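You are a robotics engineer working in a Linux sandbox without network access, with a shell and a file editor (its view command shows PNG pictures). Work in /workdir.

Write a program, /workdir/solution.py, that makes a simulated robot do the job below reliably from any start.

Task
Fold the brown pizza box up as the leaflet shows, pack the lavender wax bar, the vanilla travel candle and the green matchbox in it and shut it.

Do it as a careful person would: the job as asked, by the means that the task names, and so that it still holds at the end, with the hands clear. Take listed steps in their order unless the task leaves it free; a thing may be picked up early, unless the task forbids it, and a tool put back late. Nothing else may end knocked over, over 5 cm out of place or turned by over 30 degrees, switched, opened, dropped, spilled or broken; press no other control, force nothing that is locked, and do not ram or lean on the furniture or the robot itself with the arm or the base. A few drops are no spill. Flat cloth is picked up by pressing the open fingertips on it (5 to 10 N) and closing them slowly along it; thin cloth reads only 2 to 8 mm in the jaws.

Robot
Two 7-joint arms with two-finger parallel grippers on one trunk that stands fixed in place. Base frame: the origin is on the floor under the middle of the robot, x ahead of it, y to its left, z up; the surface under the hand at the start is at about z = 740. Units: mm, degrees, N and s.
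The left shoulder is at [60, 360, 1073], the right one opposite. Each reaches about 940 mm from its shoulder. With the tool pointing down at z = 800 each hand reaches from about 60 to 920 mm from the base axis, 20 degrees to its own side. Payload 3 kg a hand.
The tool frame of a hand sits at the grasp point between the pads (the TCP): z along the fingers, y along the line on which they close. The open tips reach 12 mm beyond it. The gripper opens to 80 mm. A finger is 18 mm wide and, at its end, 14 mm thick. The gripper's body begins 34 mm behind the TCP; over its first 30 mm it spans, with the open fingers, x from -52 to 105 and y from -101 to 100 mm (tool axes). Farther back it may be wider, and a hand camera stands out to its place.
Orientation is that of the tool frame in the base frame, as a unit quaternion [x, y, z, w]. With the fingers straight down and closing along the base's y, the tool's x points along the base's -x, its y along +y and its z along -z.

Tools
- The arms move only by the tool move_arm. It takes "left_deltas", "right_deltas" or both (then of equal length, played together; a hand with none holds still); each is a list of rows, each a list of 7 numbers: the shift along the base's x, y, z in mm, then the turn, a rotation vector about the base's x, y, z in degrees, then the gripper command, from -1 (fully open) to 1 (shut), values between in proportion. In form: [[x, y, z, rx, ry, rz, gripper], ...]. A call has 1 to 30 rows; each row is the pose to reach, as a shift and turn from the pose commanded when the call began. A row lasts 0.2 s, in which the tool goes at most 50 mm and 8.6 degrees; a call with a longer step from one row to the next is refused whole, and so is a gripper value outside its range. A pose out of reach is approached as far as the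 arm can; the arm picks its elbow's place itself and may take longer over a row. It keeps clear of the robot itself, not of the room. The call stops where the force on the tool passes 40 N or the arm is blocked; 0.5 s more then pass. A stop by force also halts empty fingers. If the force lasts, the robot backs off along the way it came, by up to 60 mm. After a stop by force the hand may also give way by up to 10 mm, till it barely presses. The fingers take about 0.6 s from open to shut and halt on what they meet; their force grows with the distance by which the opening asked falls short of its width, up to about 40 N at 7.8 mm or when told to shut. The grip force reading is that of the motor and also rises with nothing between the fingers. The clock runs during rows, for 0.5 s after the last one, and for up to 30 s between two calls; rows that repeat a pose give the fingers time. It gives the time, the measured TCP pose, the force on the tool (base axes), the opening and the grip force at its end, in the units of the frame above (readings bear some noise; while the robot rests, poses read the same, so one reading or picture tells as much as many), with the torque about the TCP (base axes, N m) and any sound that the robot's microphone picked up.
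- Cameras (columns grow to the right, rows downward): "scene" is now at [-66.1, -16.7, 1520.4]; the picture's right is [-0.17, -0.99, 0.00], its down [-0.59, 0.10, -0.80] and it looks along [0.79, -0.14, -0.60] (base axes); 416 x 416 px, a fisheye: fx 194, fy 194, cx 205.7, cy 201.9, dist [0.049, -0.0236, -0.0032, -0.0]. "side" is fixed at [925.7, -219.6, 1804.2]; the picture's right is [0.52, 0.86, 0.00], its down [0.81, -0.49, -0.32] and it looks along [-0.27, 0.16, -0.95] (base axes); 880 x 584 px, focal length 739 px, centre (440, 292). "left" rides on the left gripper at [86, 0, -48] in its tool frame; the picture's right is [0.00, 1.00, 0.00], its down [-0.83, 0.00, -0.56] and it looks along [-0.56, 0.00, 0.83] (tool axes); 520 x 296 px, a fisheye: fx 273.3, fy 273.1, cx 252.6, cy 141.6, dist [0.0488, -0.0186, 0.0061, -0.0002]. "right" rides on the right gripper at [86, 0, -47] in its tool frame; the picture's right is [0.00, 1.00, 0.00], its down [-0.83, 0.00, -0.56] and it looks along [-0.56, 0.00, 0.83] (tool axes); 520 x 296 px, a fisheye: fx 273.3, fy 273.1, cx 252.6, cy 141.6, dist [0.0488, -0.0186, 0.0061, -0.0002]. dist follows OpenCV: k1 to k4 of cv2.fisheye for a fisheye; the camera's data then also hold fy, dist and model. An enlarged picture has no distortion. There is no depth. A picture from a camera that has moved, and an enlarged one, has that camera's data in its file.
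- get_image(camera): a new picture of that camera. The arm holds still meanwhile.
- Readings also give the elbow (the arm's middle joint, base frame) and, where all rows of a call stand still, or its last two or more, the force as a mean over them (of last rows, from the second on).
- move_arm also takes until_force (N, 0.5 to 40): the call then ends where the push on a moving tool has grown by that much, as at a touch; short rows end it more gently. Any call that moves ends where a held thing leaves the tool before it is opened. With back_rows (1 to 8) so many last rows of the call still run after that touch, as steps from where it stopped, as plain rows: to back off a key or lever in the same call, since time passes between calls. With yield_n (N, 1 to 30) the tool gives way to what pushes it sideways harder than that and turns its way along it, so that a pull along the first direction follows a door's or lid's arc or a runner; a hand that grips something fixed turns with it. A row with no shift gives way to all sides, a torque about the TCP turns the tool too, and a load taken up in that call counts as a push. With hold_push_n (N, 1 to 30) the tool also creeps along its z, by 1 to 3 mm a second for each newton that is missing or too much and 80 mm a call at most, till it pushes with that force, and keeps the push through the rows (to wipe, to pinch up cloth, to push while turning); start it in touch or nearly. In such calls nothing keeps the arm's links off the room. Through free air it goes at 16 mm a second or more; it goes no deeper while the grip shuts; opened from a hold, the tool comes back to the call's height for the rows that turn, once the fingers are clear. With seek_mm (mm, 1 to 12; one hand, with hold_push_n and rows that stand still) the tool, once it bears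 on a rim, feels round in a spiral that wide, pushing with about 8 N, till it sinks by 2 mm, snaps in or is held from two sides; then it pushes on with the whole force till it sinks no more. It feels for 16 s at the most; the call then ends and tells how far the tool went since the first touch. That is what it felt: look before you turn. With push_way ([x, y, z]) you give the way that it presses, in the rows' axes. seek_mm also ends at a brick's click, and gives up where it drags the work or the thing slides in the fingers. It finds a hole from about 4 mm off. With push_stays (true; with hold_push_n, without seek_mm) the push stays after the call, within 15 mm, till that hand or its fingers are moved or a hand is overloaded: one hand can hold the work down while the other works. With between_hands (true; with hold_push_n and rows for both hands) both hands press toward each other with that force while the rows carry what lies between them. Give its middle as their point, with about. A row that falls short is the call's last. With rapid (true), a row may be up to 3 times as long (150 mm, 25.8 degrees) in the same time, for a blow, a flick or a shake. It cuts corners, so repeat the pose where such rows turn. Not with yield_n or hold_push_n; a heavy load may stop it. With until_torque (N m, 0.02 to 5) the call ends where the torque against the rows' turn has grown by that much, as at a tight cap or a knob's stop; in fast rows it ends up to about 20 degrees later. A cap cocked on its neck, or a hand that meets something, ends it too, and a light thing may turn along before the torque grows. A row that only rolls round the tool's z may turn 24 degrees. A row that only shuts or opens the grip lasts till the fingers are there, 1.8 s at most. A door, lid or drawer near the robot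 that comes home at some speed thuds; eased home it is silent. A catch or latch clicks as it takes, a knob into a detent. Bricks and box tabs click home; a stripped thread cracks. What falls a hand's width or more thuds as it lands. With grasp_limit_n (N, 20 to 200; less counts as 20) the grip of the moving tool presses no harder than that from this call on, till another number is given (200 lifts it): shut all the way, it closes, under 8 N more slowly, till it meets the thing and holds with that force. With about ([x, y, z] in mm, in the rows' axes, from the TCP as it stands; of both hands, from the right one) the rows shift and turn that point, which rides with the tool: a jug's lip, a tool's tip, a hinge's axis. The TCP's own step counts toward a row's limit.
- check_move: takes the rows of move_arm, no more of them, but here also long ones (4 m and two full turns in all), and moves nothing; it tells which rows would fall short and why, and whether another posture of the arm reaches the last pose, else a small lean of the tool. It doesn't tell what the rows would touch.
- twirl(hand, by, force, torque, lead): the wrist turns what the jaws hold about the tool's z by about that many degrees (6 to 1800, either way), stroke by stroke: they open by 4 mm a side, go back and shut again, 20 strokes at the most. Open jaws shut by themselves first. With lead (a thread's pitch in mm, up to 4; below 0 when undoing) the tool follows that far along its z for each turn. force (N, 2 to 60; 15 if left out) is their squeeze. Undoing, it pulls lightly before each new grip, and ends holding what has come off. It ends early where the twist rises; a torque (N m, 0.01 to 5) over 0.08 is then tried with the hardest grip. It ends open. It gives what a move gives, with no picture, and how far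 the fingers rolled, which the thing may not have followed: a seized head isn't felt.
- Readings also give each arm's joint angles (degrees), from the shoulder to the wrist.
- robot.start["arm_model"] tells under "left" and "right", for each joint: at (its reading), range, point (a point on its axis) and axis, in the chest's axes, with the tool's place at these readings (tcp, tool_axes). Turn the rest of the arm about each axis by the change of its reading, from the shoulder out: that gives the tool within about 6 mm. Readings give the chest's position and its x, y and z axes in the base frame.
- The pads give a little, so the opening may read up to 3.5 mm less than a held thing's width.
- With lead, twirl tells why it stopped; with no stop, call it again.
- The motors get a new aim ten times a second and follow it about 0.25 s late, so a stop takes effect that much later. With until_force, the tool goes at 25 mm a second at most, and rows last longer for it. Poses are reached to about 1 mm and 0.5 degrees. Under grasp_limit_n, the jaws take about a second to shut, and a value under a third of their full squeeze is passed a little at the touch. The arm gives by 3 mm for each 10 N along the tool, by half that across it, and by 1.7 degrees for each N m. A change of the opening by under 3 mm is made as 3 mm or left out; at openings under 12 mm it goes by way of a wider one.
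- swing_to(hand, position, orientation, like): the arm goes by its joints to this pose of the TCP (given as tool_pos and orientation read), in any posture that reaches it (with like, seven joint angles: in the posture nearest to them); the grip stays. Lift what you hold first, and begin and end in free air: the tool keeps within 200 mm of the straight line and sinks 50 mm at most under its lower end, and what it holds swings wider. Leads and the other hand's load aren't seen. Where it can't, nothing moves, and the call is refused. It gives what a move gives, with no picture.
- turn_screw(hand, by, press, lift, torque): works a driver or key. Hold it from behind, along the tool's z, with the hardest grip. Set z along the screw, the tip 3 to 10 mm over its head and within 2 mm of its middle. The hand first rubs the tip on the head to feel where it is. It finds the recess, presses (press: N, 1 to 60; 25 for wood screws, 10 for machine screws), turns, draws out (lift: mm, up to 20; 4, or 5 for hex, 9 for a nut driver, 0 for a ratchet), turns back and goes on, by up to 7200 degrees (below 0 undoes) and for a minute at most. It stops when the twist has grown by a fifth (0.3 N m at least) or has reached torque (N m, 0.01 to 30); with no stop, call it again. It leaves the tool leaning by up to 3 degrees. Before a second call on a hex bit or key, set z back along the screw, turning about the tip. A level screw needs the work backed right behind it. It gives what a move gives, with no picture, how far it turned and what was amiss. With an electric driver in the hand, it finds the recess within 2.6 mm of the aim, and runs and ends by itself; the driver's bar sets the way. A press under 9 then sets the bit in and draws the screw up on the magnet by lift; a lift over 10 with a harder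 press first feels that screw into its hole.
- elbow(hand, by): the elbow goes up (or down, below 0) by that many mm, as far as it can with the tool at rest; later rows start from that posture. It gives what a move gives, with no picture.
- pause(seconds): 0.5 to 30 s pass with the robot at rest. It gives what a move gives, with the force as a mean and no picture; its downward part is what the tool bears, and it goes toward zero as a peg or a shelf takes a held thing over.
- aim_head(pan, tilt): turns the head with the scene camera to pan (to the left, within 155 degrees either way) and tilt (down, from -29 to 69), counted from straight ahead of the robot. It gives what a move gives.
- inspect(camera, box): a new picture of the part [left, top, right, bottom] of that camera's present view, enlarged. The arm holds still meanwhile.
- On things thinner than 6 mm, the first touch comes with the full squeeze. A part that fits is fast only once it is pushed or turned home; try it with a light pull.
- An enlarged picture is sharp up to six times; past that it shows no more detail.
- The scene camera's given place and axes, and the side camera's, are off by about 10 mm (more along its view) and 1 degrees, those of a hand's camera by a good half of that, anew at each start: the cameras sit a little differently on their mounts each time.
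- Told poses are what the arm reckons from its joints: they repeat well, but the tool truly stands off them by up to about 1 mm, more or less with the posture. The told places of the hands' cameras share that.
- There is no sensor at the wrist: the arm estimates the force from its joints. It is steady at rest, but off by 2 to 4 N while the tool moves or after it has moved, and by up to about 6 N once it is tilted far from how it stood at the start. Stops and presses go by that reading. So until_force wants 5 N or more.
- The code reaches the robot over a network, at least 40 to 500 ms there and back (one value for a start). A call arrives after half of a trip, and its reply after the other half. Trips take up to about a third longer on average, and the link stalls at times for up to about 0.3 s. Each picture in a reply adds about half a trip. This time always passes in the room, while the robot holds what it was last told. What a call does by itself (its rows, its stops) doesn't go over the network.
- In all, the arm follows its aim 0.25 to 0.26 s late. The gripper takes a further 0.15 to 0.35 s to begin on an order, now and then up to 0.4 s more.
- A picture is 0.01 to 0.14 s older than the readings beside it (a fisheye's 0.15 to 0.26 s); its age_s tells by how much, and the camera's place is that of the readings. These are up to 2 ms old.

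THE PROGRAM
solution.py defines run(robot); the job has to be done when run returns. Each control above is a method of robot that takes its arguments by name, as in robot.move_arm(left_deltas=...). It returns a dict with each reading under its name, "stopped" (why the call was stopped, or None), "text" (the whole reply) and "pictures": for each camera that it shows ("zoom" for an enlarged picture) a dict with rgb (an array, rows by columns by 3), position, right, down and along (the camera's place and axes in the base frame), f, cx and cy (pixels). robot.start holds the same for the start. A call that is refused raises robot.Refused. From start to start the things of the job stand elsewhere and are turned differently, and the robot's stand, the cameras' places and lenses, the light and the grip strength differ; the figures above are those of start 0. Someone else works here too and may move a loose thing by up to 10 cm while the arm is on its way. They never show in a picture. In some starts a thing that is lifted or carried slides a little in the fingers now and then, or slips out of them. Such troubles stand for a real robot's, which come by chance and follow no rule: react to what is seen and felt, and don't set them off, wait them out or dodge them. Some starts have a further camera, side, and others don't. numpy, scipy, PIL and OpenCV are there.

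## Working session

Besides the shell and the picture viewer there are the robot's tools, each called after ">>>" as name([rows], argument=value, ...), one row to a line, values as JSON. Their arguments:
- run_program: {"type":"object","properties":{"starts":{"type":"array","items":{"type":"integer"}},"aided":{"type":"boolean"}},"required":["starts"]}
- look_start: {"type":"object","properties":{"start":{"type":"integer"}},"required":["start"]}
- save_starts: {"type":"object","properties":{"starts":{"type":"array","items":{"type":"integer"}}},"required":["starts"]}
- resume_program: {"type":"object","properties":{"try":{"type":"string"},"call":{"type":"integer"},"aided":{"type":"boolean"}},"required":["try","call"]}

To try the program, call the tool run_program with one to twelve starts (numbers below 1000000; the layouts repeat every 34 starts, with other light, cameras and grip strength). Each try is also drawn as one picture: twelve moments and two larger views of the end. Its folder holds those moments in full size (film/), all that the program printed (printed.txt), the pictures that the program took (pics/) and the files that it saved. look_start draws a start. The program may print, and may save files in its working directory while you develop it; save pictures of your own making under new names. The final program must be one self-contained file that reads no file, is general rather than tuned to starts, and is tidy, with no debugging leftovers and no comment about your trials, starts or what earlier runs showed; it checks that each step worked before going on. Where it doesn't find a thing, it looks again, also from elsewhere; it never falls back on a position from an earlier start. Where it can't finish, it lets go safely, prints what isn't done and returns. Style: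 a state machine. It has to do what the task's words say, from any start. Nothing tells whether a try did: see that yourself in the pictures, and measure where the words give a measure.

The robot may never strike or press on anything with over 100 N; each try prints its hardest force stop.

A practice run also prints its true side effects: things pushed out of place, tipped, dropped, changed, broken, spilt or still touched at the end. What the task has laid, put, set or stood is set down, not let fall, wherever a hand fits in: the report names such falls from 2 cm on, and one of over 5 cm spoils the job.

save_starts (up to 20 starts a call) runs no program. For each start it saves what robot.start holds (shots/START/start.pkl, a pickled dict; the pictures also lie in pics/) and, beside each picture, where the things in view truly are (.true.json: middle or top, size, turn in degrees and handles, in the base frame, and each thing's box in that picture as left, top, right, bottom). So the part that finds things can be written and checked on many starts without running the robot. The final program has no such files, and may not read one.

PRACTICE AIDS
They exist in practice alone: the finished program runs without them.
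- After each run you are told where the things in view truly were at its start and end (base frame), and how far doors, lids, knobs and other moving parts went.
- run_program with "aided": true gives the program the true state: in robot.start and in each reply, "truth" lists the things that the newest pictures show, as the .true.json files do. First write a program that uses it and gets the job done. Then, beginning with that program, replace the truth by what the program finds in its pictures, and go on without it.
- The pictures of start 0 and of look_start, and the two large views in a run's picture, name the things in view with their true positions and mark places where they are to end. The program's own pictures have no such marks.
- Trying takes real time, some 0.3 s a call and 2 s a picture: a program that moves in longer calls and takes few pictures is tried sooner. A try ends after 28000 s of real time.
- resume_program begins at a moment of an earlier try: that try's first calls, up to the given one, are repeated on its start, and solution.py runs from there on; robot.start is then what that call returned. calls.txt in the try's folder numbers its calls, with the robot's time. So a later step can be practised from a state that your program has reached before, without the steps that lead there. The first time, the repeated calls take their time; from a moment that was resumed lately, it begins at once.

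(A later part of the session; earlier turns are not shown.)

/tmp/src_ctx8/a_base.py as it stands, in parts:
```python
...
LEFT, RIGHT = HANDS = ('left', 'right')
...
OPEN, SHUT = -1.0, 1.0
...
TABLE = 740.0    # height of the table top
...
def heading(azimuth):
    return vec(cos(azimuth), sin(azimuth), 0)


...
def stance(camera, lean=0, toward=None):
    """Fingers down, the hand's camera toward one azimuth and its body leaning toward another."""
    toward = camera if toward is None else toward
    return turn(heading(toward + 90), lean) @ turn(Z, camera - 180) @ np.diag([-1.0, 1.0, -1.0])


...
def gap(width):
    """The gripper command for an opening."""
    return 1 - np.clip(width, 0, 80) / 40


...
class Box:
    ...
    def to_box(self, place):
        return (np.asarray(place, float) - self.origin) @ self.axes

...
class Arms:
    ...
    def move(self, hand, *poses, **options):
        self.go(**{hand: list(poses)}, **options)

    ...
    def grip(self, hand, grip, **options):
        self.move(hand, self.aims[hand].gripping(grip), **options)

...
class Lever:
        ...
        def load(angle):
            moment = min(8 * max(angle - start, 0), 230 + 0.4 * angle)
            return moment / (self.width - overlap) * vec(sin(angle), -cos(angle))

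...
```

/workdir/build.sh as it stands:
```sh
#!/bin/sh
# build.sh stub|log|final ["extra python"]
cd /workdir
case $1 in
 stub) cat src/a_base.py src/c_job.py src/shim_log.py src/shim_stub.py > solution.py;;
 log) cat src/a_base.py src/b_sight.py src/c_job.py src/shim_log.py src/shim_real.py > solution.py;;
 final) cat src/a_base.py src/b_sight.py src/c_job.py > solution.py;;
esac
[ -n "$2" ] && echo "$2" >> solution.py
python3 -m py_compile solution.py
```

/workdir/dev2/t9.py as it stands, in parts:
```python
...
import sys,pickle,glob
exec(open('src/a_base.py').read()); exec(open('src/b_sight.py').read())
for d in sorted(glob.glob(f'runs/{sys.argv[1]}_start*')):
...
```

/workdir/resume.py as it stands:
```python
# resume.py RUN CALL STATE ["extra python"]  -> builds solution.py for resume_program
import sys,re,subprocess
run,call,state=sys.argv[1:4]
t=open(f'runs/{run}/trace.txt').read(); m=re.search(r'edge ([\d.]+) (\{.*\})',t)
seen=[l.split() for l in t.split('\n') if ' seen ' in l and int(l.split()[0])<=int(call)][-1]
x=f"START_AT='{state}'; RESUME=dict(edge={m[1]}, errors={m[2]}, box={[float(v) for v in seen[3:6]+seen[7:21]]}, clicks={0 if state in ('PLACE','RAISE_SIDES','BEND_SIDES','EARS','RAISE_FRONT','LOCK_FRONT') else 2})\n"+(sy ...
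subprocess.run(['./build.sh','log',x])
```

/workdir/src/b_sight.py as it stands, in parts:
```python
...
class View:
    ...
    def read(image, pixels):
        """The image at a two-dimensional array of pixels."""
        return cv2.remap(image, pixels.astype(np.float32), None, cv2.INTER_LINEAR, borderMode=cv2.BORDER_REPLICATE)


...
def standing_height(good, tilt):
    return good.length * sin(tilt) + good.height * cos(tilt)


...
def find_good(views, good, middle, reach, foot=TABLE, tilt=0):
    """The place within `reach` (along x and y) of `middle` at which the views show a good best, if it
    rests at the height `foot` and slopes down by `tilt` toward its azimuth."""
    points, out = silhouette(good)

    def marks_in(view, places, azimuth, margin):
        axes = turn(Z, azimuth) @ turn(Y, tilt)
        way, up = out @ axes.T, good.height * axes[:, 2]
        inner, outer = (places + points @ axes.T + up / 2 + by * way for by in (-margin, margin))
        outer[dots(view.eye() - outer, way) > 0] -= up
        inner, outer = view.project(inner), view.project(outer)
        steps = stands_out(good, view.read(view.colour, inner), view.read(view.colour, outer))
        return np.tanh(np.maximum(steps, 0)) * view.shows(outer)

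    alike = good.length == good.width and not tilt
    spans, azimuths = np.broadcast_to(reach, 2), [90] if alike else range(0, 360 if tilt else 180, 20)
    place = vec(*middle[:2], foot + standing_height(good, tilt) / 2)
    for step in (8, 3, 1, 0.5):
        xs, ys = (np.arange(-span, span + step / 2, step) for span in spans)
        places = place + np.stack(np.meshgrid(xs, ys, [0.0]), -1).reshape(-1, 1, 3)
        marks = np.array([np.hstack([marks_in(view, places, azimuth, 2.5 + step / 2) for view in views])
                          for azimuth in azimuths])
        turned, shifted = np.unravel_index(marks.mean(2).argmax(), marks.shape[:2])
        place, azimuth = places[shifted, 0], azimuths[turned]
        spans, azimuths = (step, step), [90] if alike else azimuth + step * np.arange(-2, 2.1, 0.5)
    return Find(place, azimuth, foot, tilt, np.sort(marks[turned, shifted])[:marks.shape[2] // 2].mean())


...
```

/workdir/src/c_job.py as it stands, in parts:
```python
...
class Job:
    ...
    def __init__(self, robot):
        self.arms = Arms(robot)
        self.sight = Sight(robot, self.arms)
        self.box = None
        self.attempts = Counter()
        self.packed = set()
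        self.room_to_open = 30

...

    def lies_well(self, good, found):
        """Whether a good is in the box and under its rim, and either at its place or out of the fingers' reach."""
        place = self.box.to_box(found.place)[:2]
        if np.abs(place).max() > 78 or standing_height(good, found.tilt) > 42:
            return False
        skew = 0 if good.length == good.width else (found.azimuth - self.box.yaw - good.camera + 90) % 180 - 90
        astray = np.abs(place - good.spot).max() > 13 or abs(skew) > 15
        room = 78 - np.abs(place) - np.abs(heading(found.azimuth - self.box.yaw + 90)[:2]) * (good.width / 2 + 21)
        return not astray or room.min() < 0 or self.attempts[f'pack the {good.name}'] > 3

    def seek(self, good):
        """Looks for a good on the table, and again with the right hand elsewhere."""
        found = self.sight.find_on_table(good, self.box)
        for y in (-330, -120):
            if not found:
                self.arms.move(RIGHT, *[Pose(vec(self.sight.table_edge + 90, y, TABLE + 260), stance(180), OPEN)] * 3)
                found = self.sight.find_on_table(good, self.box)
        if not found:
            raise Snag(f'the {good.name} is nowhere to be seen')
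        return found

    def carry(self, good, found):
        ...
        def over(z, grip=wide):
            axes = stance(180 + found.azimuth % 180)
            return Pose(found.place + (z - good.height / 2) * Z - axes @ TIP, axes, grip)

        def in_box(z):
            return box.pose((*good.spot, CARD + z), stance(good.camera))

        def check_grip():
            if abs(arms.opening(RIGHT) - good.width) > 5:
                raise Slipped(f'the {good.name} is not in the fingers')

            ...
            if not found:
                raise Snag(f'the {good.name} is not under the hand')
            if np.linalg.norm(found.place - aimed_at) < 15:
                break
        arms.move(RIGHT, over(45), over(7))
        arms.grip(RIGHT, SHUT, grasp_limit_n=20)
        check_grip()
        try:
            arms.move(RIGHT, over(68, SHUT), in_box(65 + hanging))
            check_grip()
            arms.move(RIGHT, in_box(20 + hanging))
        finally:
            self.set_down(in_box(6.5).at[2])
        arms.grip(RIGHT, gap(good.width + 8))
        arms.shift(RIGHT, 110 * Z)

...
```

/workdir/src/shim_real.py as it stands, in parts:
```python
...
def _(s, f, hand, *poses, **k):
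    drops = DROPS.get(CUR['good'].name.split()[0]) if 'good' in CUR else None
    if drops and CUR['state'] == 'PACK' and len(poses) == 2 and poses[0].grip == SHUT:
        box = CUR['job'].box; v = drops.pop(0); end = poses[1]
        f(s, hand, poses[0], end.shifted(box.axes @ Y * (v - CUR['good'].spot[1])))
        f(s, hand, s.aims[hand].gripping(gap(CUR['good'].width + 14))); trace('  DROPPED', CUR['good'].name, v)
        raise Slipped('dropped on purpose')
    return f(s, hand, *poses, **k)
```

```bash
cd /workdir; grep -v ' true ' runs/076_start22/trace.txt | cut -c1-130
```

```text
   goods lavender ([749.1, -338.1], 78.0, 0, 0.75) ([755.0, -343.0, 749.0], -101.0, 0)
   close lavender ([753.1, -344.6], 79.0, 0, 0.98) ([755.0, -343.0, 749.0], -101.0, 0)
  DROPPED lavender wax bar -105
  STOP 16 [('set_down', 1382), ('<lambda>', 1519), ('_', 1562)] stopped in row 22 (right hand): the force on the tool changed by a
22 PACK seen 613.5 53.9 0.4 | 90 91 86 89 87 90 91 89 90 99 98 60 33 3 0.1s (np.float64(0.9341638755618702), [])
   packed lavender ([641.5, -65.1], 269.5, 35, 0.78) ([646.0, -67.0, 777.0], -90.0, 36)
   close lavender ([644.0, -67.1], 270.0, 35, 0.92) ([646.0, -67.0, 777.0], -90.0, 36)
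  DROPPED lavender wax bar -68
  STOP 31 [('set_down', 1382), ('<lambda>', 1519), ('_', 1562)] stopped in row 5 (right hand): the force on the tool changed by as
37 PACK seen 613.6 53.4 0.2 | 90 90 86 89 87 90 91 90 90 99 98 60 32 2 0.1s (np.float64(0.9227413689871239), [])
   packed lavender ([644.6, 13.4], 93.5, 25, 0.78) ([644.0, 17.0, 776.0], -90.0, 30)
   close lavender ([643.1, 14.4], 90.5, 25, 0.89) ([644.0, 17.0, 776.0], -90.0, 30)
53 PACK seen 616.5 53.1 0.8 | 90 90 85 89 87 90 91 90 90 99 98 61 32 2 0.1s (np.float64(0.9700982134113634), [])
   packed lavender ([644.5, 63.1], 89.5, 0, 0.95) ([645.0, 66.0, 752.0], -90.0, 0)
   goods vanilla  ([643.6, -355.4], 90.0, 0, 0.63) ([650.0, -362.0, 751.0], -59.0, 0)
   close vanilla  ([648.6, -361.4], 90.0, 0, 1.0) ([650.0, -362.0, 751.0], -59.0, 0)
  DROPPED vanilla travel candle -98
  STOP 63 [('set_down', 1382), ('<lambda>', 1519), ('_', 1562)] stopped in row 23 (right hand): the force on the tool changed by a
69 PACK seen 616.6 53.1 0.8 | 90 91 86 89 87 90 91 90 90 99 98 61 32 1 0.2s (np.float64(0.9727741126136505), [])
   goods vanilla  ([582.1, -106.4], 90.0, 0, 1.0) ([583.0, -105.0, 751.0], 149.0, 180)
   close vanilla  ([581.1, -105.9], 90.0, 0, 1.0) ([583.0, -105.0, 751.0], 149.0, 180)
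  DROPPED vanilla travel candle -70
  STOP 79 [('set_down', 1382), ('<lambda>', 1519), ('_', 1562)] stopped in row 21 (right hand): the force on the tool changed by a
85 PACK seen 616.6 53.2 0.8 | 90 91 85 89 87 90 91 90 90 99 98 60 32 1 0.2s (np.float64(0.9764444854553122), [])
   packed vanilla  ([583.6, 25.2], 90.0, 0, 0.96) ([584.0, 26.0, 754.0], -57.0, 0)
   goods green ma ([743.6, -192.8], 136.5, 0, 0.71) ([746.0, -196.0, 748.0], -45.0, 0)
   close green ma ([745.1, -197.3], 134.0, 0, 0.97) ([746.0, -196.0, 748.0], -45.0, 0)
  DROPPED green matchbox -92
  STOP 95 [('set_down', 1382), ('<lambda>', 1519), ('_', 1562)] stopped in row 10 (right hand): the force on the tool changed by a
101 PACK seen 616.7 53.3 0.8 | 90 91 86 88 87 90 91 90 90 99 98 61 32 1 0.1s (np.float64(0.9764754688464199), [])
   goods green ma ([583.1, -84.7], 90.5, 0, 0.92) ([584.0, -84.0, 748.0], 91.0, 180)
   close green ma ([583.1, -83.7], 89.5, 0, 0.97) ([584.0, -84.0, 748.0], 91.0, 180)
  DROPPED green matchbox -25
  STOP 111 [('set_down', 1382), ('<lambda>', 1519), ('_', 1562)] stopped in row 22 (right hand): the force on the tool changed by 
117 PACK seen 616.8 53.1 0.8 | 90 91 85 88 87 90 91 90 90 99 98 61 32 1 0.1s (np.float64(0.976894891196461), [])
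   packed green ma ([577.8, 44.6], 89.0, 0, 0.83) ([582.0, 28.0, 773.0], 91.0, 180)
calls 117 seconds 174 MB 131
```

```bash
cd /workdir; python3 - <<'E'
p='src/c_job.py'; s=open(p).read()
def rep(a,b):
    global s
    assert s.count(a)==1,(a,s.count(a)); s=s.replace(a,b)
a=s.index('    def lies_well('); b=s.index('    def seek(')
s=s[:a]+'''    def lies_well(self, good, found):
        """Whether a good is in the box and under its rim. One that wasn't set down at its place is
        taken again, as long as the fingers have room beside it."""
        place = self.box.to_box(found.place)[:2]
        if np.abs(place).max() > 78 or standing_height(good, found.tilt) > 42:
            return False
        if good == self.last_set_down and np.abs(place - good.spot).max() < 13:
            return True
        across = heading(self.facing(good, found) - self.box.yaw + 90)[:2]
        room = 78 - np.abs(place) - np.abs(across) * (good.width / 2 + 21)
        return room.min() < 0 or self.attempts[f'pack the {good.name}'] > 3

    @staticmethod
    def facing(good, found):
        """The way the right hand faces to take a good."""
        if good.length > good.width or found.tilt:
            return 180 + found.azimuth % 180
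        return 270 if found.foot == TABLE else good.camera

'''+s[b:]
rep("        self.packed = set()\n","        self.packed, self.last_set_down = set(), None\n")
rep("axes = stance(180 + found.azimuth % 180)","axes = stance(self.facing(good, found))")
rep("""            arms.move(RIGHT, over(68, SHUT), in_box(65 + hanging))
            check_grip()
            arms.move(RIGHT, in_box(20 + hanging))
""","""            arms.move(RIGHT, over(68, SHUT), in_box(65 + hanging), in_box(65 + hanging), in_box(20 + hanging))
            check_grip()
""")
rep("""        arms.grip(RIGHT, gap(good.width + 8))
""","""        self.last_set_down = good
        arms.grip(RIGHT, gap(good.width + 8))
""")
open(p,'w').write(s)
p='src/b_sight.py'; s=open(p).read()
rep("[90] if alike else range","[0] if alike else range"); rep("[90] if alike else azimuth","[0] if alike else azimuth")
open(p,'w').write(s)
p='src/shim_real.py'; s=open(p).read()
rep("len(poses) == 2 and","len(poses) == 4 and")
rep("""    return f(s, hand, *poses, **k)
    return f(s, hand, *poses, **k)""","""    return f(s, hand, *poses, **k)""")
open(p,'w').write(s)
E
grep -n "def carry" -A45 src/c_job.py
```

```text
505:    def carry(self, good, found):
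506-        box, arms = self.box, self.arms
507-        wide = gap(good.width + (24 if found.foot == TABLE else 12))
508-        hanging = (standing_height(good, found.tilt) - good.height) / 2
509-
510-        def over(z, grip=wide):
511-            axes = stance(self.facing(good, found))
512-            return Pose(found.place + (z - good.height / 2) * Z - axes @ TIP, axes, grip)
513-
514-        def in_box(z):
515-            return box.pose((*good.spot, CARD + z), stance(good.camera))
516-
517-        def check_grip():
518-            if abs(arms.opening(RIGHT) - good.width) > 5:
519-                raise Slipped(f'the {good.name} is not in the fingers')
520-
521-        for _ in range(3):
522-            arms.move(RIGHT, *[over(110)] * 3)
523-            aimed_at, found = found.place, self.sight.find_below(good, found)
524-            if not found:
525-                raise Snag(f'the {good.name} is not under the hand')
526-            if np.linalg.norm(found.place - aimed_at) < 15:
527-                break
528-        arms.move(RIGHT, over(45), over(7))
529-        arms.grip(RIGHT, SHUT, grasp_limit_n=20)
530-        check_grip()
531-        try:
532-            arms.move(RIGHT, over(68, SHUT), in_box(65 + hanging), in_box(65 + hanging), in_box(20 + hanging))
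533-            check_grip()
534-        finally:
535-            self.set_down(in_box(6.5).at[2])
536-        self.last_set_down = good
537-        arms.grip(RIGHT, gap(good.width + 8))
538-        arms.shift(RIGHT, 110 * Z)
539-
540-    def set_down(self, height):
541-        """Lowers what the right hand holds until it rests, at the latest with the TCP at this height."""
542-        aim = self.arms.aims[RIGHT]
543-        if self.arms.opening(RIGHT) > 20:
544-            with contextlib.suppress(Snag):
545-                self.arms.move(RIGHT, aim.shifted((height - aim.at[2]) * Z), step=2.5, until_force=10)
546-
547-    def shut_lid(self):
548-        """Swings the lid over, tucks its flap behind the front wall and presses the lid level."""
549-        box, arms, lid = self.box, self.arms, LidPoses(self.box)
550-        rise = 180 - box['back wall'] - box['lid']Traceback (most recent call last):
  File "<stdin>", line 44, in <module>
  File "<stdin>", line 4, in rep
AssertionError: ('    return f(s, hand, *poses, **k)\n    return f(s, hand, *poses, **k)', 0)
```

```bash
cd /workdir; sed -i 's/len(poses) == 2 and/len(poses) == 4 and/' src/shim_real.py; grep -n "alike else" src/b_sight.py; python3 resume.py 071_start22 518 PACK "DROPS.update(lavender=[0],vanilla=[-15],green=[42])"
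```

```text
302:    spans, azimuths = np.broadcast_to(reach, 2), [0] if alike else range(0, 360 if tilt else 180, 20)
311:        spans, azimuths = (step, step), [0] if alike else azimuth + step * np.arange(-2, 2.1, 0.5)
```

>>> resume_program(try="071_start22", call=518, aided=true)

```text
start 22: the program ran to its end; ended at 1021 s after 129 calls; force stops 0; side effects: order tin was dropped, not set down; order matches was dropped, not set down; vanilla travel candle was let fall 6 cm into its place; green matchbox was let fall 6 cm into its place; picture: runs/077_start22/film.png
truly, at the start (base frame, mm): brown pizza box middle [639.0, 37.0, 741.0], turned 11.0 degrees; lavender wax bar middle [755.0, -343.0, 749.0], turned -101.0 degrees; brown pizza box inside top [639.0, 39.0, 743.0], turned 11.0 degrees; vanilla travel candle middle [650.0, -362.0, 751.0], turned -59.0 degrees; green matchbox middle [746.0, -196.0, 748.0], turned -45.0 degrees; brown pizza box left side middle [535.0, 17.0, 741.0], turned to 0.0 degrees (shut 90.0, open 0.0); brown pizza box left back ear middle [515.0, 126.0, 741.0], turned to 0.0 degrees (shut 90.0, open 0.0); brown pizza box back wall middle [618.0, 146.0, 741.0], turned to -0.0 degrees (shut 90.0, open 0.0); brown pizza box left front ear middle [557.0, -93.0, 741.0], turned to -0.0 degrees (shut 90.0, open 0.0); brown pizza box left lid wing middle [504.0, 235.0, 741.0], turned to 0.0 degrees (shut 90.0, open 0.0); brown pizza box lid middle [598.0, 250.0, 741.0], turned to 0.0 degrees (shut 90.0, open 0.0); brown pizza box front wall middle [660.0, -71.0, 741.0], turned to -0.0 degrees (shut 90.0, open 0.0); brown pizza box wall top middle [665.0, -98.0, 741.0], turned to -0.0 degrees (shut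 90.0, open 0.0); brown pizza box right side middle [743.0, 57.0, 741.0], turned to 0.0 degrees (shut 90.0, open 0.0); brown pizza box right back ear middle [722.0, 166.0, 741.0], turned to 0.0 degrees (shut 90.0, open 0.0); brown pizza box inner wall middle [670.0, -125.0, 741.0], turned to 0.0 degrees (shut 90.0, open 0.0)
truly, at the end (base frame, mm): brown pizza box middle [606.0, 51.0, 741.0], turned -1.0 degrees; lavender wax bar middle [641.0, 61.0, 752.0], turned -93.0 degrees; brown pizza box inside top [606.0, 52.0, 743.0], turned -1.0 degrees; vanilla travel candle middle [575.0, 27.0, 754.0], turned -149.0 degrees; green matchbox middle [576.0, 89.0, 751.0], turned -91.0 degrees; brown pizza box wall top middle [605.0, -33.0, 790.0], turned to 88.3 degrees (shut 90.0, open 0.0); brown pizza box lid flap middle [605.0, -25.0, 771.0], turned to 87.4 degrees (shut 90.0, open 0.0); brown pizza box front wall middle [605.0, -36.0, 766.0], turned to 89.4 degrees (shut 90.0, open 0.0); brown pizza box inner wall middle [605.0, -29.0, 766.0], turned to 90.8 degrees (shut 90.0, open 0.0); brown pizza box back wall middle [608.0, 138.0, 766.0], turned to 87.3 degrees (shut 90.0, open 0.0); brown pizza box lid middle [607.0, 58.0, 790.0], turned to 92.1 degrees (shut 90.0, open 0.0); brown pizza box left back ear middle [553.0, 135.0, 766.0], turned to 89.4 degrees (shut 90.0, open 0.0); brown pizza box right back ear middle [663.0, 133.0, 766.0], turned to 89.4 degrees (shut 90.0, open 0.0); brown pizza box right lid wing middle [681.0, 53.0, 772.0], turned to 97.3 degrees (shut 90.0, open 0.0); brown pizza box left lid wing middle [531.0, 56.0, 772.0], turned to 95.0 degrees (shut 90.0, open 0.0); brown pizza box right side middle [688.0, 49.0, 766.0], turned to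 89.1 degrees (shut 90.0, open 0.0)
truly, parts that move: brown pizza box left side turns from 90 (shut) to 0 (open) degrees: 0 at the start, 0 to 89.1 on the way, 89.1 at the end; brown pizza box left back ear turns from 90 (shut) to 0 (open) degrees: 0 at the start, 0 to 90.1 on the way, 89.4 at the end; brown pizza box back wall turns from 90 (shut) to 0 (open) degrees: -0 at the start, -0 to 90.5 on the way, 87.3 at the end; brown pizza box left front ear turns from 90 (shut) to 0 (open) degrees: -0 at the start, -0 to 89.6 on the way, 89.6 at the end; brown pizza box left lid wing turns from 90 (shut) to 0 (open) degrees: 0 at the start, 0 to 95.2 on the way, 95 at the end; brown pizza box lid turns from 90 (shut) to 0 (open) degrees: 0 at the start, -1.1 to 92.1 on the way, 92.1 at the end; brown pizza box front wall turns from 90 (shut) to 0 (open) degrees: -0 at the start, -0 to 89.5 on the way, 89.4 at the end; brown pizza box wall top turns from 90 (shut) to 0 (open) degrees: -0 at the start, -0 to 88.3 on the way, 88.3 at the end
packing the goods: dropped on purpose
packing the goods: dropped on purpose
packing the goods: dropped on purpose
```

```bash
cd /workdir; grep -v ' true ' runs/077_start22/trace.txt | cut -c1-130
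```

```text
   goods lavender ([748.6, -337.6], 77.0, 0, 0.75) ([755.0, -343.0, 749.0], -101.0, 0)
   close lavender ([753.1, -344.6], 78.5, 0, 0.98) ([755.0, -343.0, 749.0], -101.0, 0)
  DROPPED lavender wax bar 0
  STOP 16 [('set_down', 1391), ('<lambda>', 1528), ('_', 1571)] stopped in row 23 (right hand): the force on the tool changed by a
22 PACK seen 615.3 49.6 0.0 | 90 90 86 89 87 90 91 90 90 99 98 60 32 3 0.1s (np.float64(0.9654942687247912), [])
   packed lavender ([643.8, 48.6], 89.5, 0, 0.95) ([645.0, 51.0, 752.0], -90.0, 0)
   close lavender ([643.3, 49.1], 89.5, 0, 0.98) ([645.0, 51.0, 752.0], -90.0, 0)
37 PACK seen 615.7 49.3 0.1 | 90 91 86 89 87 90 91 90 90 99 98 60 32 3 0.1s (np.float64(0.9692715354415922), [])
   packed lavender ([643.2, 58.3], 90.0, 0, 0.95) ([645.0, 62.0, 752.0], -90.0, 0)
   goods vanilla  ([643.6, -356.2], 0.0, 0, 0.64) ([650.0, -362.0, 751.0], -59.0, 0)
   close vanilla  ([648.6, -361.7], 0.0, 0, 1.0) ([650.0, -362.0, 751.0], -59.0, 0)
  DROPPED vanilla travel candle -15
53 PACK seen 615.9 49.6 0.2 | 90 91 86 88 87 90 91 90 90 99 98 61 32 2 0.2s (np.float64(0.9733234468383686), [])
   packed vanilla  ([579.9, 33.6], 0.0, 0, 0.95) ([580.0, 34.0, 754.0], -148.0, 0)
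   close vanilla  ([578.4, 34.6], 0.0, 0, 0.87) ([580.0, 34.0, 754.0], -148.0, 0)
68 PACK seen 615.8 48.6 0.3 | 90 91 85 88 87 90 91 90 90 99 98 60 32 2 0.2s (np.float64(0.9679549431756309), [])
   packed vanilla  ([582.3, 26.1], 0.0, 0, 0.96) ([582.0, 27.0, 754.0], -148.0, 0)
   goods green ma ([744.1, -192.9], 135.5, 0, 0.72) ([746.0, -196.0, 748.0], -45.0, 0)
   close green ma ([744.6, -196.9], 135.0, 0, 0.97) ([746.0, -196.0, 748.0], -45.0, 0)
  DROPPED green matchbox 42
84 PACK seen 611.7 49.9 1.5 | 90 90 86 89 87 90 91 90 90 99 98 60 32 2 0.2s (np.float64(0.9726488703493028), [])
   packed green ma ([577.2, 86.9], 92.5, 0, 0.87) ([577.0, 89.0, 751.0], -88.0, 0)
   close green ma ([576.2, 88.9], 90.5, 0, 0.86) ([577.0, 89.0, 751.0], -88.0, 0)
99 PACK seen 608.1 50.8 2.4 | 91 90 86 89 87 90 92 89 90 99 98 61 31 2 0.1s (np.float64(0.9729592294469721), [])
   packed green ma ([575.1, 86.3], 92.0, 0, 0.87) ([576.0, 87.0, 751.0], -88.0, 0)
129 SHUT_LID seen 607.5 49.9 -1.1 | 90 92 84 89 87 90 89 89 90 99 98 68 86 91 1.5s (np.float64(0.9623318878150343), [])
calls 129 seconds 243 MB 131
```

```bash
cd /workdir; cat tools_log.py; python3 - <<'E'
import pickle
L=pickle.load(open('runs/077_start22/log.pkl','rb'))
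for e in L:
    if e['call']=='move_arm' and 22<e['n']<99:
        T=e['T']; print(e['n'],[s[1] for s in e['stack'] if s[0] in('carry','set_down','clear_hands')],e['right_tool_pos'],e['right_opening'],e['right_contact_force'],[T[k]['centre'] for k in ('box','lavender wax bar','vanilla travel candle','green matchbox')][0],[T[k]['centre'][2] for k in ('lavender wax bar','vanilla travel candle','green matchbox')])
E
```

```text
import pickle, sys, glob, numpy as np
from scipy.spatial.transform import Rotation as Rot
# tools_log.py RUN a b [left,right,box,<panel or good>...]  tips in the true box frame of call a
d=sorted(glob.glob(f"runs/{int(sys.argv[1].split(':')[0]):03d}_start{sys.argv[1].split(':')[1] if ':' in sys.argv[1] else '*'}"))[0]
L=pickle.load(open(d+'/log.pkl','rb'))
a,b=int(sys.argv[2]),int(sys.argv[3]); hs=sys.argv[4].split(',') if len(sys.argv)>4 else ['left','right']
f=lambda v,n=1:','.join(f'{x:.{n}f}' for x in v)
L=[r for r in L if a<=r['n']<b]
t=L[0]['T'].get('box'); o=np.array([*t['centre'][:2],740.]) if t else np.array([0,0,740.]); B=Rot.from_euler('z',t['yaw'] if t else 0,degrees=True).as_matrix()
for r in L:
    st=[x for x in r['stack'] if x[0] not in ('call','play','go','move','run','step','run0','shift','grip','stroke','wait')]
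    s=f"{r['n']} {st[-1][0][:8]}:{st[-1][1]}"
    if r['call'] in ('get_image','inspect'): continue
    for h in hs:
        if h+'_tool_pos' in r:
            R=Rot.from_quat(r[h+'_orientation']).as_matrix(); p=(np.array(r[h+'_tool_pos'])+R[:,2]*12-o)@B
            s+=f" {h[0]} {f(p)} F {f(np.array(r[h+'_contact_force'])@B,0)} w{r[h+'_opening']:.0f}"
        elif h.endswith('_elbow'): s+=f" e {f(r[h],0)}"
        else:
            t=[v for k,v in r['T'].items() if k==h or (h in k and k.split()[0] in('lavender','vanilla','green'))]
            if t: s+=f" |{t[0]['now']:.0f}{'' if t[0]['n']==r['n'] else '?'}" if 'now' in t[0] else f" |{f((np.array(t[0]['centre'])-o)@B,0)} y{t[0].get('yaw'):.0f} t{t[0].get('tilt')}"
    print(s,(r.get('stopped') or '')[:12],r.get('heard') or '')
23 [1368] [642.8, 47.7, 865.0] 55.9 [0.1, -1.4, 1.1] [615.0, 50.0, 741.0] [752.0, 751.0, 748.0]
25 [1374] [641.9, 48.2, 761.7] 55.9 [1.4, -1.4, 1.8] [615.0, 50.0, 741.0] [752.0, 751.0, 748.0]
26 [1375] [642.0, 47.8, 761.6] 44.0 [1.5, -1.1, 2.7] [615.0, 50.0, 741.0] [752.0, 751.0, 748.0]
27 [1378] [644.3, 58.4, 774.3] 44.0 [0.1, -1.1, 1.9] [615.0, 50.0, 741.0] [765.0, 751.0, 748.0]
29 [1381, 1391] [644.5, 58.8, 761.7] 44.0 [0.7, -0.6, 1.4] [615.0, 50.0, 741.0] [752.0, 751.0, 748.0]
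30 [1383] [644.6, 58.8, 761.7] 52.1 [1.1, -0.2, 0.9] [615.0, 50.0, 741.0] [752.0, 751.0, 748.0]
31 [1384] [644.3, 58.3, 870.5] 52.1 [0.7, 0.0, 1.2] [615.0, 50.0, 741.0] [752.0, 751.0, 748.0]
32 [961] [644.3, 58.5, 970.1] 52.1 [1.4, -0.8, 1.9] [615.0, 50.0, 741.0] [752.0, 751.0, 748.0]
34 [964] [614.2, -142.0, 1019.3] 79.9 [0.2, 0.1, 1.1] [615.0, 50.0, 741.0] [752.0, 751.0, 748.0]
40 [1368] [642.6, -357.1, 861.3] 79.9 [0.4, -1.0, 0.9] [615.0, 50.0, 741.0] [752.0, 751.0, 748.0]
42 [1374] [647.8, -362.6, 759.3] 79.9 [0.8, -0.2, 1.8] [615.0, 50.0, 741.0] [752.0, 751.0, 748.0]
43 [1375] [647.4, -362.5, 758.6] 52.4 [0.5, -0.3, 1.3] [615.0, 50.0, 741.0] [752.0, 751.0, 748.0]
44 [1378] [580.1, 32.9, 819.0] 52.4 [1.8, -1.8, -0.4] [615.0, 50.0, 741.0] [752.0, 811.0, 748.0]
45 [1378] [579.4, 33.8, 819.3] 68.3 [1.0, -1.3, -0.4] [615.0, 50.0, 741.0] [752.0, 754.0, 748.0]
47 [1381, 1391] [579.9, 33.4, 761.3] 68.3 [-0.9, -0.3, 2.0] [615.0, 50.0, 741.0] [752.0, 754.0, 748.0]
48 [961] [579.8, 32.7, 969.5] 68.3 [0.5, -0.1, 1.0] [615.0, 50.0, 741.0] [752.0, 754.0, 748.0]
50 [964] [614.5, -141.5, 1020.0] 79.9 [1.3, -0.2, 2.5] [615.0, 50.0, 741.0] [752.0, 754.0, 748.0]
54 [1368] [578.8, 33.0, 865.1] 65.9 [0.4, -0.9, 0.1] [615.0, 50.0, 741.0] [752.0, 754.0, 748.0]
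56 [1374] [577.8, 34.4, 762.3] 65.9 [0.0, -0.5, 2.6] [615.0, 50.0, 741.0] [752.0, 754.0, 748.0]
57 [1375] [577.8, 33.9, 761.7] 52.4 [-0.1, -1.7, 1.5] [615.0, 50.0, 741.0] [752.0, 754.0, 748.0]
58 [1378] [579.8, 28.1, 775.0] 52.4 [-0.8, -0.4, 2.0] [615.0, 50.0, 741.0] [752.0, 767.0, 748.0]
60 [1381, 1391] [579.9, 27.6, 761.9] 52.4 [1.0, -2.0, 1.3] [615.0, 50.0, 741.0] [752.0, 754.0, 748.0]
61 [1383] [579.9, 27.6, 761.9] 62.1 [1.1, -2.0, 1.0] [615.0, 50.0, 741.0] [752.0, 754.0, 748.0]
62 [1384] [580.2, 27.1, 871.7] 62.4 [0.3, 0.6, 0.9] [615.0, 49.0, 741.0] [752.0, 754.0, 748.0]
63 [961] [580.0, 27.3, 969.8] 62.4 [-0.4, -0.3, 0.9] [615.0, 49.0, 741.0] [752.0, 754.0, 748.0]
65 [964] [614.6, -141.4, 1019.4] 79.9 [2.5, 1.2, 0.3] [615.0, 49.0, 741.0] [752.0, 754.0, 748.0]
71 [1368] [743.4, -193.7, 861.6] 61.0 [1.6, -1.3, 1.3] [615.0, 49.0, 741.0] [752.0, 754.0, 748.0]
73 [1374] [744.2, -197.8, 759.6] 61.0 [-0.6, -0.9, 2.0] [615.0, 49.0, 741.0] [752.0, 754.0, 748.0]
74 [1375] [744.0, -198.0, 758.8] 36.5 [-0.9, -1.2, 0.8] [615.0, 49.0, 741.0] [752.0, 754.0, 749.0]
75 [1378] [581.7, 88.3, 819.5] 36.5 [1.4, -1.1, 0.4] [615.0, 49.0, 741.0] [752.0, 754.0, 809.0]
76 [1378] [580.4, 89.2, 819.6] 51.3 [0.6, -1.3, 0.8] [615.0, 49.0, 741.0] [752.0, 754.0, 751.0]
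78 [1381, 1391] [580.5, 89.6, 761.3] 51.3 [0.1, 0.1, 0.9] [611.0, 51.0, 741.0] [752.0, 754.0, 751.0]
79 [961] [580.9, 89.0, 969.6] 51.3 [0.4, 1.0, 1.3] [611.0, 51.0, 741.0] [752.0, 754.0, 751.0]
81 [964] [614.4, -142.3, 1019.7] 79.9 [-1.0, -0.1, 1.0] [611.0, 51.0, 741.0] [752.0, 754.0, 751.0]
85 [1368] [576.3, 86.1, 864.5] 48.9 [1.0, -1.9, 1.1] [611.0, 51.0, 741.0] [752.0, 754.0, 751.0]
87 [1374] [575.6, 88.4, 761.9] 48.9 [1.7, 0.2, 2.2] [608.0, 51.0, 741.0] [752.0, 754.0, 751.0]
88 [1375] [575.4, 88.2, 761.6] 36.5 [2.2, -0.2, 1.3] [608.0, 51.0, 741.0] [752.0, 754.0, 752.0]
89 [1378] [576.2, 87.3, 775.0] 36.5 [-1.1, -1.6, 0.9] [608.0, 51.0, 741.0] [752.0, 754.0, 765.0]
91 [1381, 1391] [575.8, 87.0, 761.3] 36.5 [1.6, -1.0, 2.2] [608.0, 51.0, 741.0] [752.0, 754.0, 752.0]
92 [1383] [575.8, 87.0, 761.3] 45.4 [1.5, -1.0, 2.8] [608.0, 51.0, 741.0] [752.0, 754.0, 751.0]
93 [1384] [575.8, 86.7, 870.9] 45.4 [0.1, -1.0, 0.9] [608.0, 51.0, 741.0] [752.0, 754.0, 751.0]
94 [961] [576.0, 86.8, 969.4] 45.4 [2.2, -0.9, 1.6] [608.0, 51.0, 741.0] [752.0, 754.0, 751.0]
96 [964] [611.1, -141.6, 1019.6] 79.9 [-0.1, -0.2, 1.1] [608.0, 51.0, 741.0] [752.0, 754.0, 751.0]
```

```bash
cd /workdir; ./build.sh log
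```

```text
(no output)
```

>>> run_program(starts=[35,37,38,74,48,53,54,59,61,65,66,67], aided=true)

```text
start 35: the program ran to its end; ended at 633 s after 348 calls; force stops 3, the hardest at 44 N; side effects: none; picture: runs/078_start35/film.png
truly, at the start (base frame, mm): brown pizza box middle [711.0, -51.0, 741.0], turned -14.0 degrees; lavender wax bar middle [745.0, -297.0, 749.0], turned -176.0 degrees; brown pizza box inside top [712.0, -49.0, 743.0], turned -14.0 degrees; vanilla travel candle middle [749.0, -413.0, 751.0], turned -53.0 degrees; green matchbox middle [620.0, -385.0, 748.0], turned -12.0 degrees; brown pizza box left front ear middle [581.0, -134.0, 741.0], turned to -0.0 degrees (shut 90.0, open 0.0); brown pizza box inner wall middle [671.0, -211.0, 741.0], turned to 0.0 degrees (shut 90.0, open 0.0); brown pizza box wall top middle [677.0, -185.0, 741.0], turned to -0.0 degrees (shut 90.0, open 0.0); brown pizza box front wall middle [684.0, -158.0, 741.0], turned to -0.0 degrees (shut 90.0, open 0.0); brown pizza box left side middle [609.0, -25.0, 741.0], turned to 0.0 degrees (shut 90.0, open 0.0); brown pizza box left back ear middle [636.0, 82.0, 741.0], turned to 0.0 degrees (shut 90.0, open 0.0); brown pizza box right front ear middle [786.0, -186.0, 741.0], turned to -0.0 degrees (shut 90.0, open 0.0); brown pizza box left lid wing middle [672.0, 185.0, 741.0], turned to 0.0 degrees (shut 90.0, open 0.0)
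truly, at the end (base frame, mm): brown pizza box middle [632.0, 143.0, 741.0], turned -1.0 degrees; lavender wax bar middle [745.0, -297.0, 749.0], turned -176.0 degrees; brown pizza box inside top [632.0, 145.0, 743.0], turned -1.0 degrees; vanilla travel candle middle [749.0, -413.0, 751.0], turned -53.0 degrees; green matchbox middle [620.0, -385.0, 748.0], turned -12.0 degrees; brown pizza box inner wall middle [630.0, 50.0, 796.0], turned to 50.4 degrees (shut 90.0, open 0.0); brown pizza box wall top middle [630.0, 28.0, 783.0], turned to 51.6 degrees (shut 90.0, open 0.0); brown pizza box front wall middle [630.0, 41.0, 761.0], turned to 51.9 degrees (shut 90.0, open 0.0); brown pizza box left front ear middle [571.0, 58.0, 772.0], turned to 85.7 degrees (shut 90.0, open 0.0); brown pizza box right front ear middle [686.0, 57.0, 769.0], turned to 86.7 degrees (shut 90.0, open 0.0); brown pizza box lid middle [635.0, 359.0, 741.0], turned to 0.0 degrees (shut 90.0, open 0.0); brown pizza box lid flap middle [637.0, 460.0, 742.0], turned to 0.1 degrees (shut 90.0, open 0.0); brown pizza box left lid wing middle [539.0, 364.0, 742.0], turned to 0.1 degrees (shut 90.0, open 0.0); brown pizza box right lid wing middle [731.0, 361.0, 742.0], turned to 0.3 degrees (shut 90.0, open 0.0); brown pizza box left back ear middle [572.0, 229.0, 771.0], turned to 85.4 degrees (shut 90.0, open 0.0); brown pizza box right back ear middle [691.0, 225.0, 769.0], turned to 91.3 degrees (shut 90.0, open 0.0)
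truly, parts that move: brown pizza box left front ear turns from 90 (shut) to 0 (open) degrees: -0 at the start, -0 to 150.3 on the way, 85.7 at the end; brown pizza box inner wall turns from 90 (shut) to 0 (open) degrees: 0 at the start, 0 to 101 on the way, 50.4 at the end; brown pizza box wall top turns from 90 (shut) to 0 (open) degrees: -0 at the start, -0.2 to 98.1 on the way, 51.6 at the end; brown pizza box front wall turns from 90 (shut) to 0 (open) degrees: -0 at the start, -0.1 to 90.6 on the way, 51.9 at the end; brown pizza box left side turns from 90 (shut) to 0 (open) degrees: 0 at the start, -0.5 to 128.1 on the way, 76 at the end; brown pizza box left back ear turns from 90 (shut) to 0 (open) degrees: 0 at the start, 0 to 154 on the way, 85.4 at the end; brown pizza box right front ear turns from 90 (shut) to 0 (open) degrees: -0 at the start, -5.2 to 147.7 on the way, 86.7 at the end; brown pizza box left lid wing turns from 90 (shut) to 0 (open) degrees: 0 at the start, 0 to 0.1 on the way, 0.1 at the end
locking the inner wall: stopped in row 3 (right hand): the force on the tool passed its limit at 44 N
locking the inner wall: stopped in row 2 (right hand): the force on the tool passed its limit at 42 N
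locking the inner wall: stopped in row 4 (right hand): the force on the tool passed its limit at 41 N
Stopped: could not lock the inner wall. Not done: locking the inner wall, bringing the lid within reach, folding the lid's wings up, folding the lid's flap up, folding the back wall up, packing the goods, shutting the lid

start 37: the program ran to its end; ended at 986 s after 607 calls; force stops 0; side effects: none; picture: runs/078_start37/film.png
truly, at the start (base frame, mm): brown pizza box middle [606.0, -73.0, 741.0], turned -8.0 degrees; lavender wax bar middle [649.0, -343.0, 749.0], turned 108.0 degrees; brown pizza box inside top [607.0, -72.0, 743.0], turned -8.0 degrees; vanilla travel candle middle [523.0, -347.0, 751.0], turned 48.0 degrees; green matchbox middle [779.0, -101.0, 748.0], turned 96.0 degrees; brown pizza box right back ear middle [726.0, 22.0, 741.0], turned to 0.0 degrees (shut 90.0, open 0.0); brown pizza box back wall middle [621.0, 36.0, 741.0], turned to -0.0 degrees (shut 90.0, open 0.0); brown pizza box right side middle [711.0, -87.0, 741.0], turned to 0.0 degrees (shut 90.0, open 0.0); brown pizza box right lid wing middle [730.0, 131.0, 741.0], turned to 0.0 degrees (shut 90.0, open 0.0); brown pizza box lid middle [635.0, 141.0, 741.0], turned to 0.0 degrees (shut 90.0, open 0.0); brown pizza box left back ear middle [516.0, 50.0, 741.0], turned to 0.0 degrees (shut 90.0, open 0.0); brown pizza box inner wall middle [585.0, -237.0, 741.0], turned to 0.0 degrees (shut 90.0, open 0.0); brown pizza box left side middle [502.0, -59.0, 741.0], turned to 0.0 degrees (shut 90.0, open 0.0); brown pizza box wall top middle [588.0, -210.0, 741.0], turned to -0.0 degrees (shut 90.0, open 0.0); brown pizza box left lid wing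 middle [541.0, 157.0, 741.0], turned to 0.0 degrees (shut 90.0, open 0.0); brown pizza box left front ear middle [487.0, -171.0, 741.0], turned to -0.0 degrees (shut 90.0, open 0.0)
truly, at the end (base frame, mm): brown pizza box middle [567.0, 48.0, 741.0], turned -2.0 degrees; lavender wax bar middle [598.0, 58.0, 752.0], turned 88.0 degrees; brown pizza box inside top [567.0, 50.0, 743.0], turned -2.0 degrees; vanilla travel candle middle [534.0, 27.0, 754.0], turned -44.0 degrees; brown pizza box wall top middle [563.0, -35.0, 790.0], turned to 88.1 degrees (shut 90.0, open 0.0); brown pizza box front wall middle [563.0, -39.0, 766.0], turned to 89.4 degrees (shut 90.0, open 0.0); brown pizza box lid flap middle [564.0, -27.0, 770.0], turned to 87.7 degrees (shut 90.0, open 0.0); brown pizza box inner wall middle [564.0, -32.0, 766.0], turned to 91.1 degrees (shut 90.0, open 0.0); brown pizza box right front ear middle [616.0, -38.0, 766.0], turned to 89.6 degrees (shut 90.0, open 0.0); brown pizza box left front ear middle [511.0, -33.0, 766.0], turned to 89.6 degrees (shut 90.0, open 0.0); brown pizza box back wall middle [571.0, 135.0, 766.0], turned to 87.8 degrees (shut 90.0, open 0.0); brown pizza box lid middle [567.0, 55.0, 790.0], turned to 92.0 degrees (shut 90.0, open 0.0); brown pizza box left back ear middle [516.0, 134.0, 766.0], turned to 89.5 degrees (shut 90.0, open 0.0); brown pizza box right back ear middle [625.0, 129.0, 766.0], turned to 90.1 degrees (shut 90.0, open 0.0); brown pizza box right lid wing middle [642.0, 48.0, 771.0], turned to 94.9 degrees (shut 90.0, open 0.0); brown pizza box right side middle [649.0, 44.0, 766.0], turned to 89.1 degrees (shut 90.0, open 0.0)
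truly, parts that move: brown pizza box right back ear turns from 90 (shut) to 0 (open) degrees: 0 at the start, -3.1 to 155.4 on the way, 90.1 at the end; brown pizza box back wall turns from 90 (shut) to 0 (open) degrees: -0 at the start, -0.4 to 90.5 on the way, 87.8 at the end; brown pizza box right side turns from 90 (shut) to 0 (open) degrees: 0 at the start, 0 to 136.7 on the way, 89.1 at the end; brown pizza box right lid wing turns from 90 (shut) to 0 (open) degrees: 0 at the start, 0 to 160.5 on the way, 94.9 at the end; brown pizza box lid turns from 90 (shut) to 0 (open) degrees: 0 at the start, -0.5 to 92 on the way, 92 at the end; brown pizza box left back ear turns from 90 (shut) to 0 (open) degrees: 0 at the start, 0 to 155.4 on the way, 89.5 at the end; brown pizza box inner wall turns from 90 (shut) to 0 (open) degrees: 0 at the start, 0 to 110.1 on the way, 91.1 at the end; brown pizza box left side turns from 90 (shut) to 0 (open) degrees: 0 at the start, 0 to 129.5 on the way, 89.1 at the end
The box is folded, packed and shut.

start 38: the program ran to its end; ended at 945 s after 602 calls; force stops 0; side effects: none; picture: runs/078_start38/film.png
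truly, at the start (base frame, mm): brown pizza box middle [552.0, -36.0, 741.0], turned 0.0 degrees; lavender wax bar middle [632.0, -413.0, 749.0], turned 177.0 degrees; brown pizza box inside top [552.0, -34.0, 743.0], turned 0.0 degrees; vanilla travel candle middle [610.0, -325.0, 751.0], turned 37.0 degrees; green matchbox middle [513.0, -314.0, 748.0], turned -32.0 degrees; brown pizza box right side middle [658.0, -36.0, 741.0], turned to 0.0 degrees (shut 90.0, open 0.0); brown pizza box right back ear middle [658.0, 74.0, 741.0], turned to 0.0 degrees (shut 90.0, open 0.0); brown pizza box back wall middle [553.0, 75.0, 741.0], turned to -0.0 degrees (shut 90.0, open 0.0); brown pizza box right front ear middle [657.0, -149.0, 741.0], turned to -0.0 degrees (shut 90.0, open 0.0); brown pizza box front wall middle [552.0, -146.0, 741.0], turned to -0.0 degrees (shut 90.0, open 0.0); brown pizza box right lid wing middle [649.0, 183.0, 741.0], turned to 0.0 degrees (shut 90.0, open 0.0); brown pizza box left side middle [447.0, -35.0, 741.0], turned to -0.0 degrees (shut 90.0, open 0.0); brown pizza box lid middle [553.0, 181.0, 741.0], turned to 0.0 degrees (shut 90.0, open 0.0); brown pizza box left back ear middle [448.0, 75.0, 741.0], turned to 0.0 degrees (shut 90.0, open 0.0); brown pizza box wall top middle [552.0, -174.0, 741.0], turned to -0.0 degrees (shut 90.0, open 0.0); brown pizza box inner wall middle [552.0, -201.0, 741.0], turned to 0.0 degrees (shut 90.0, open 0.0)
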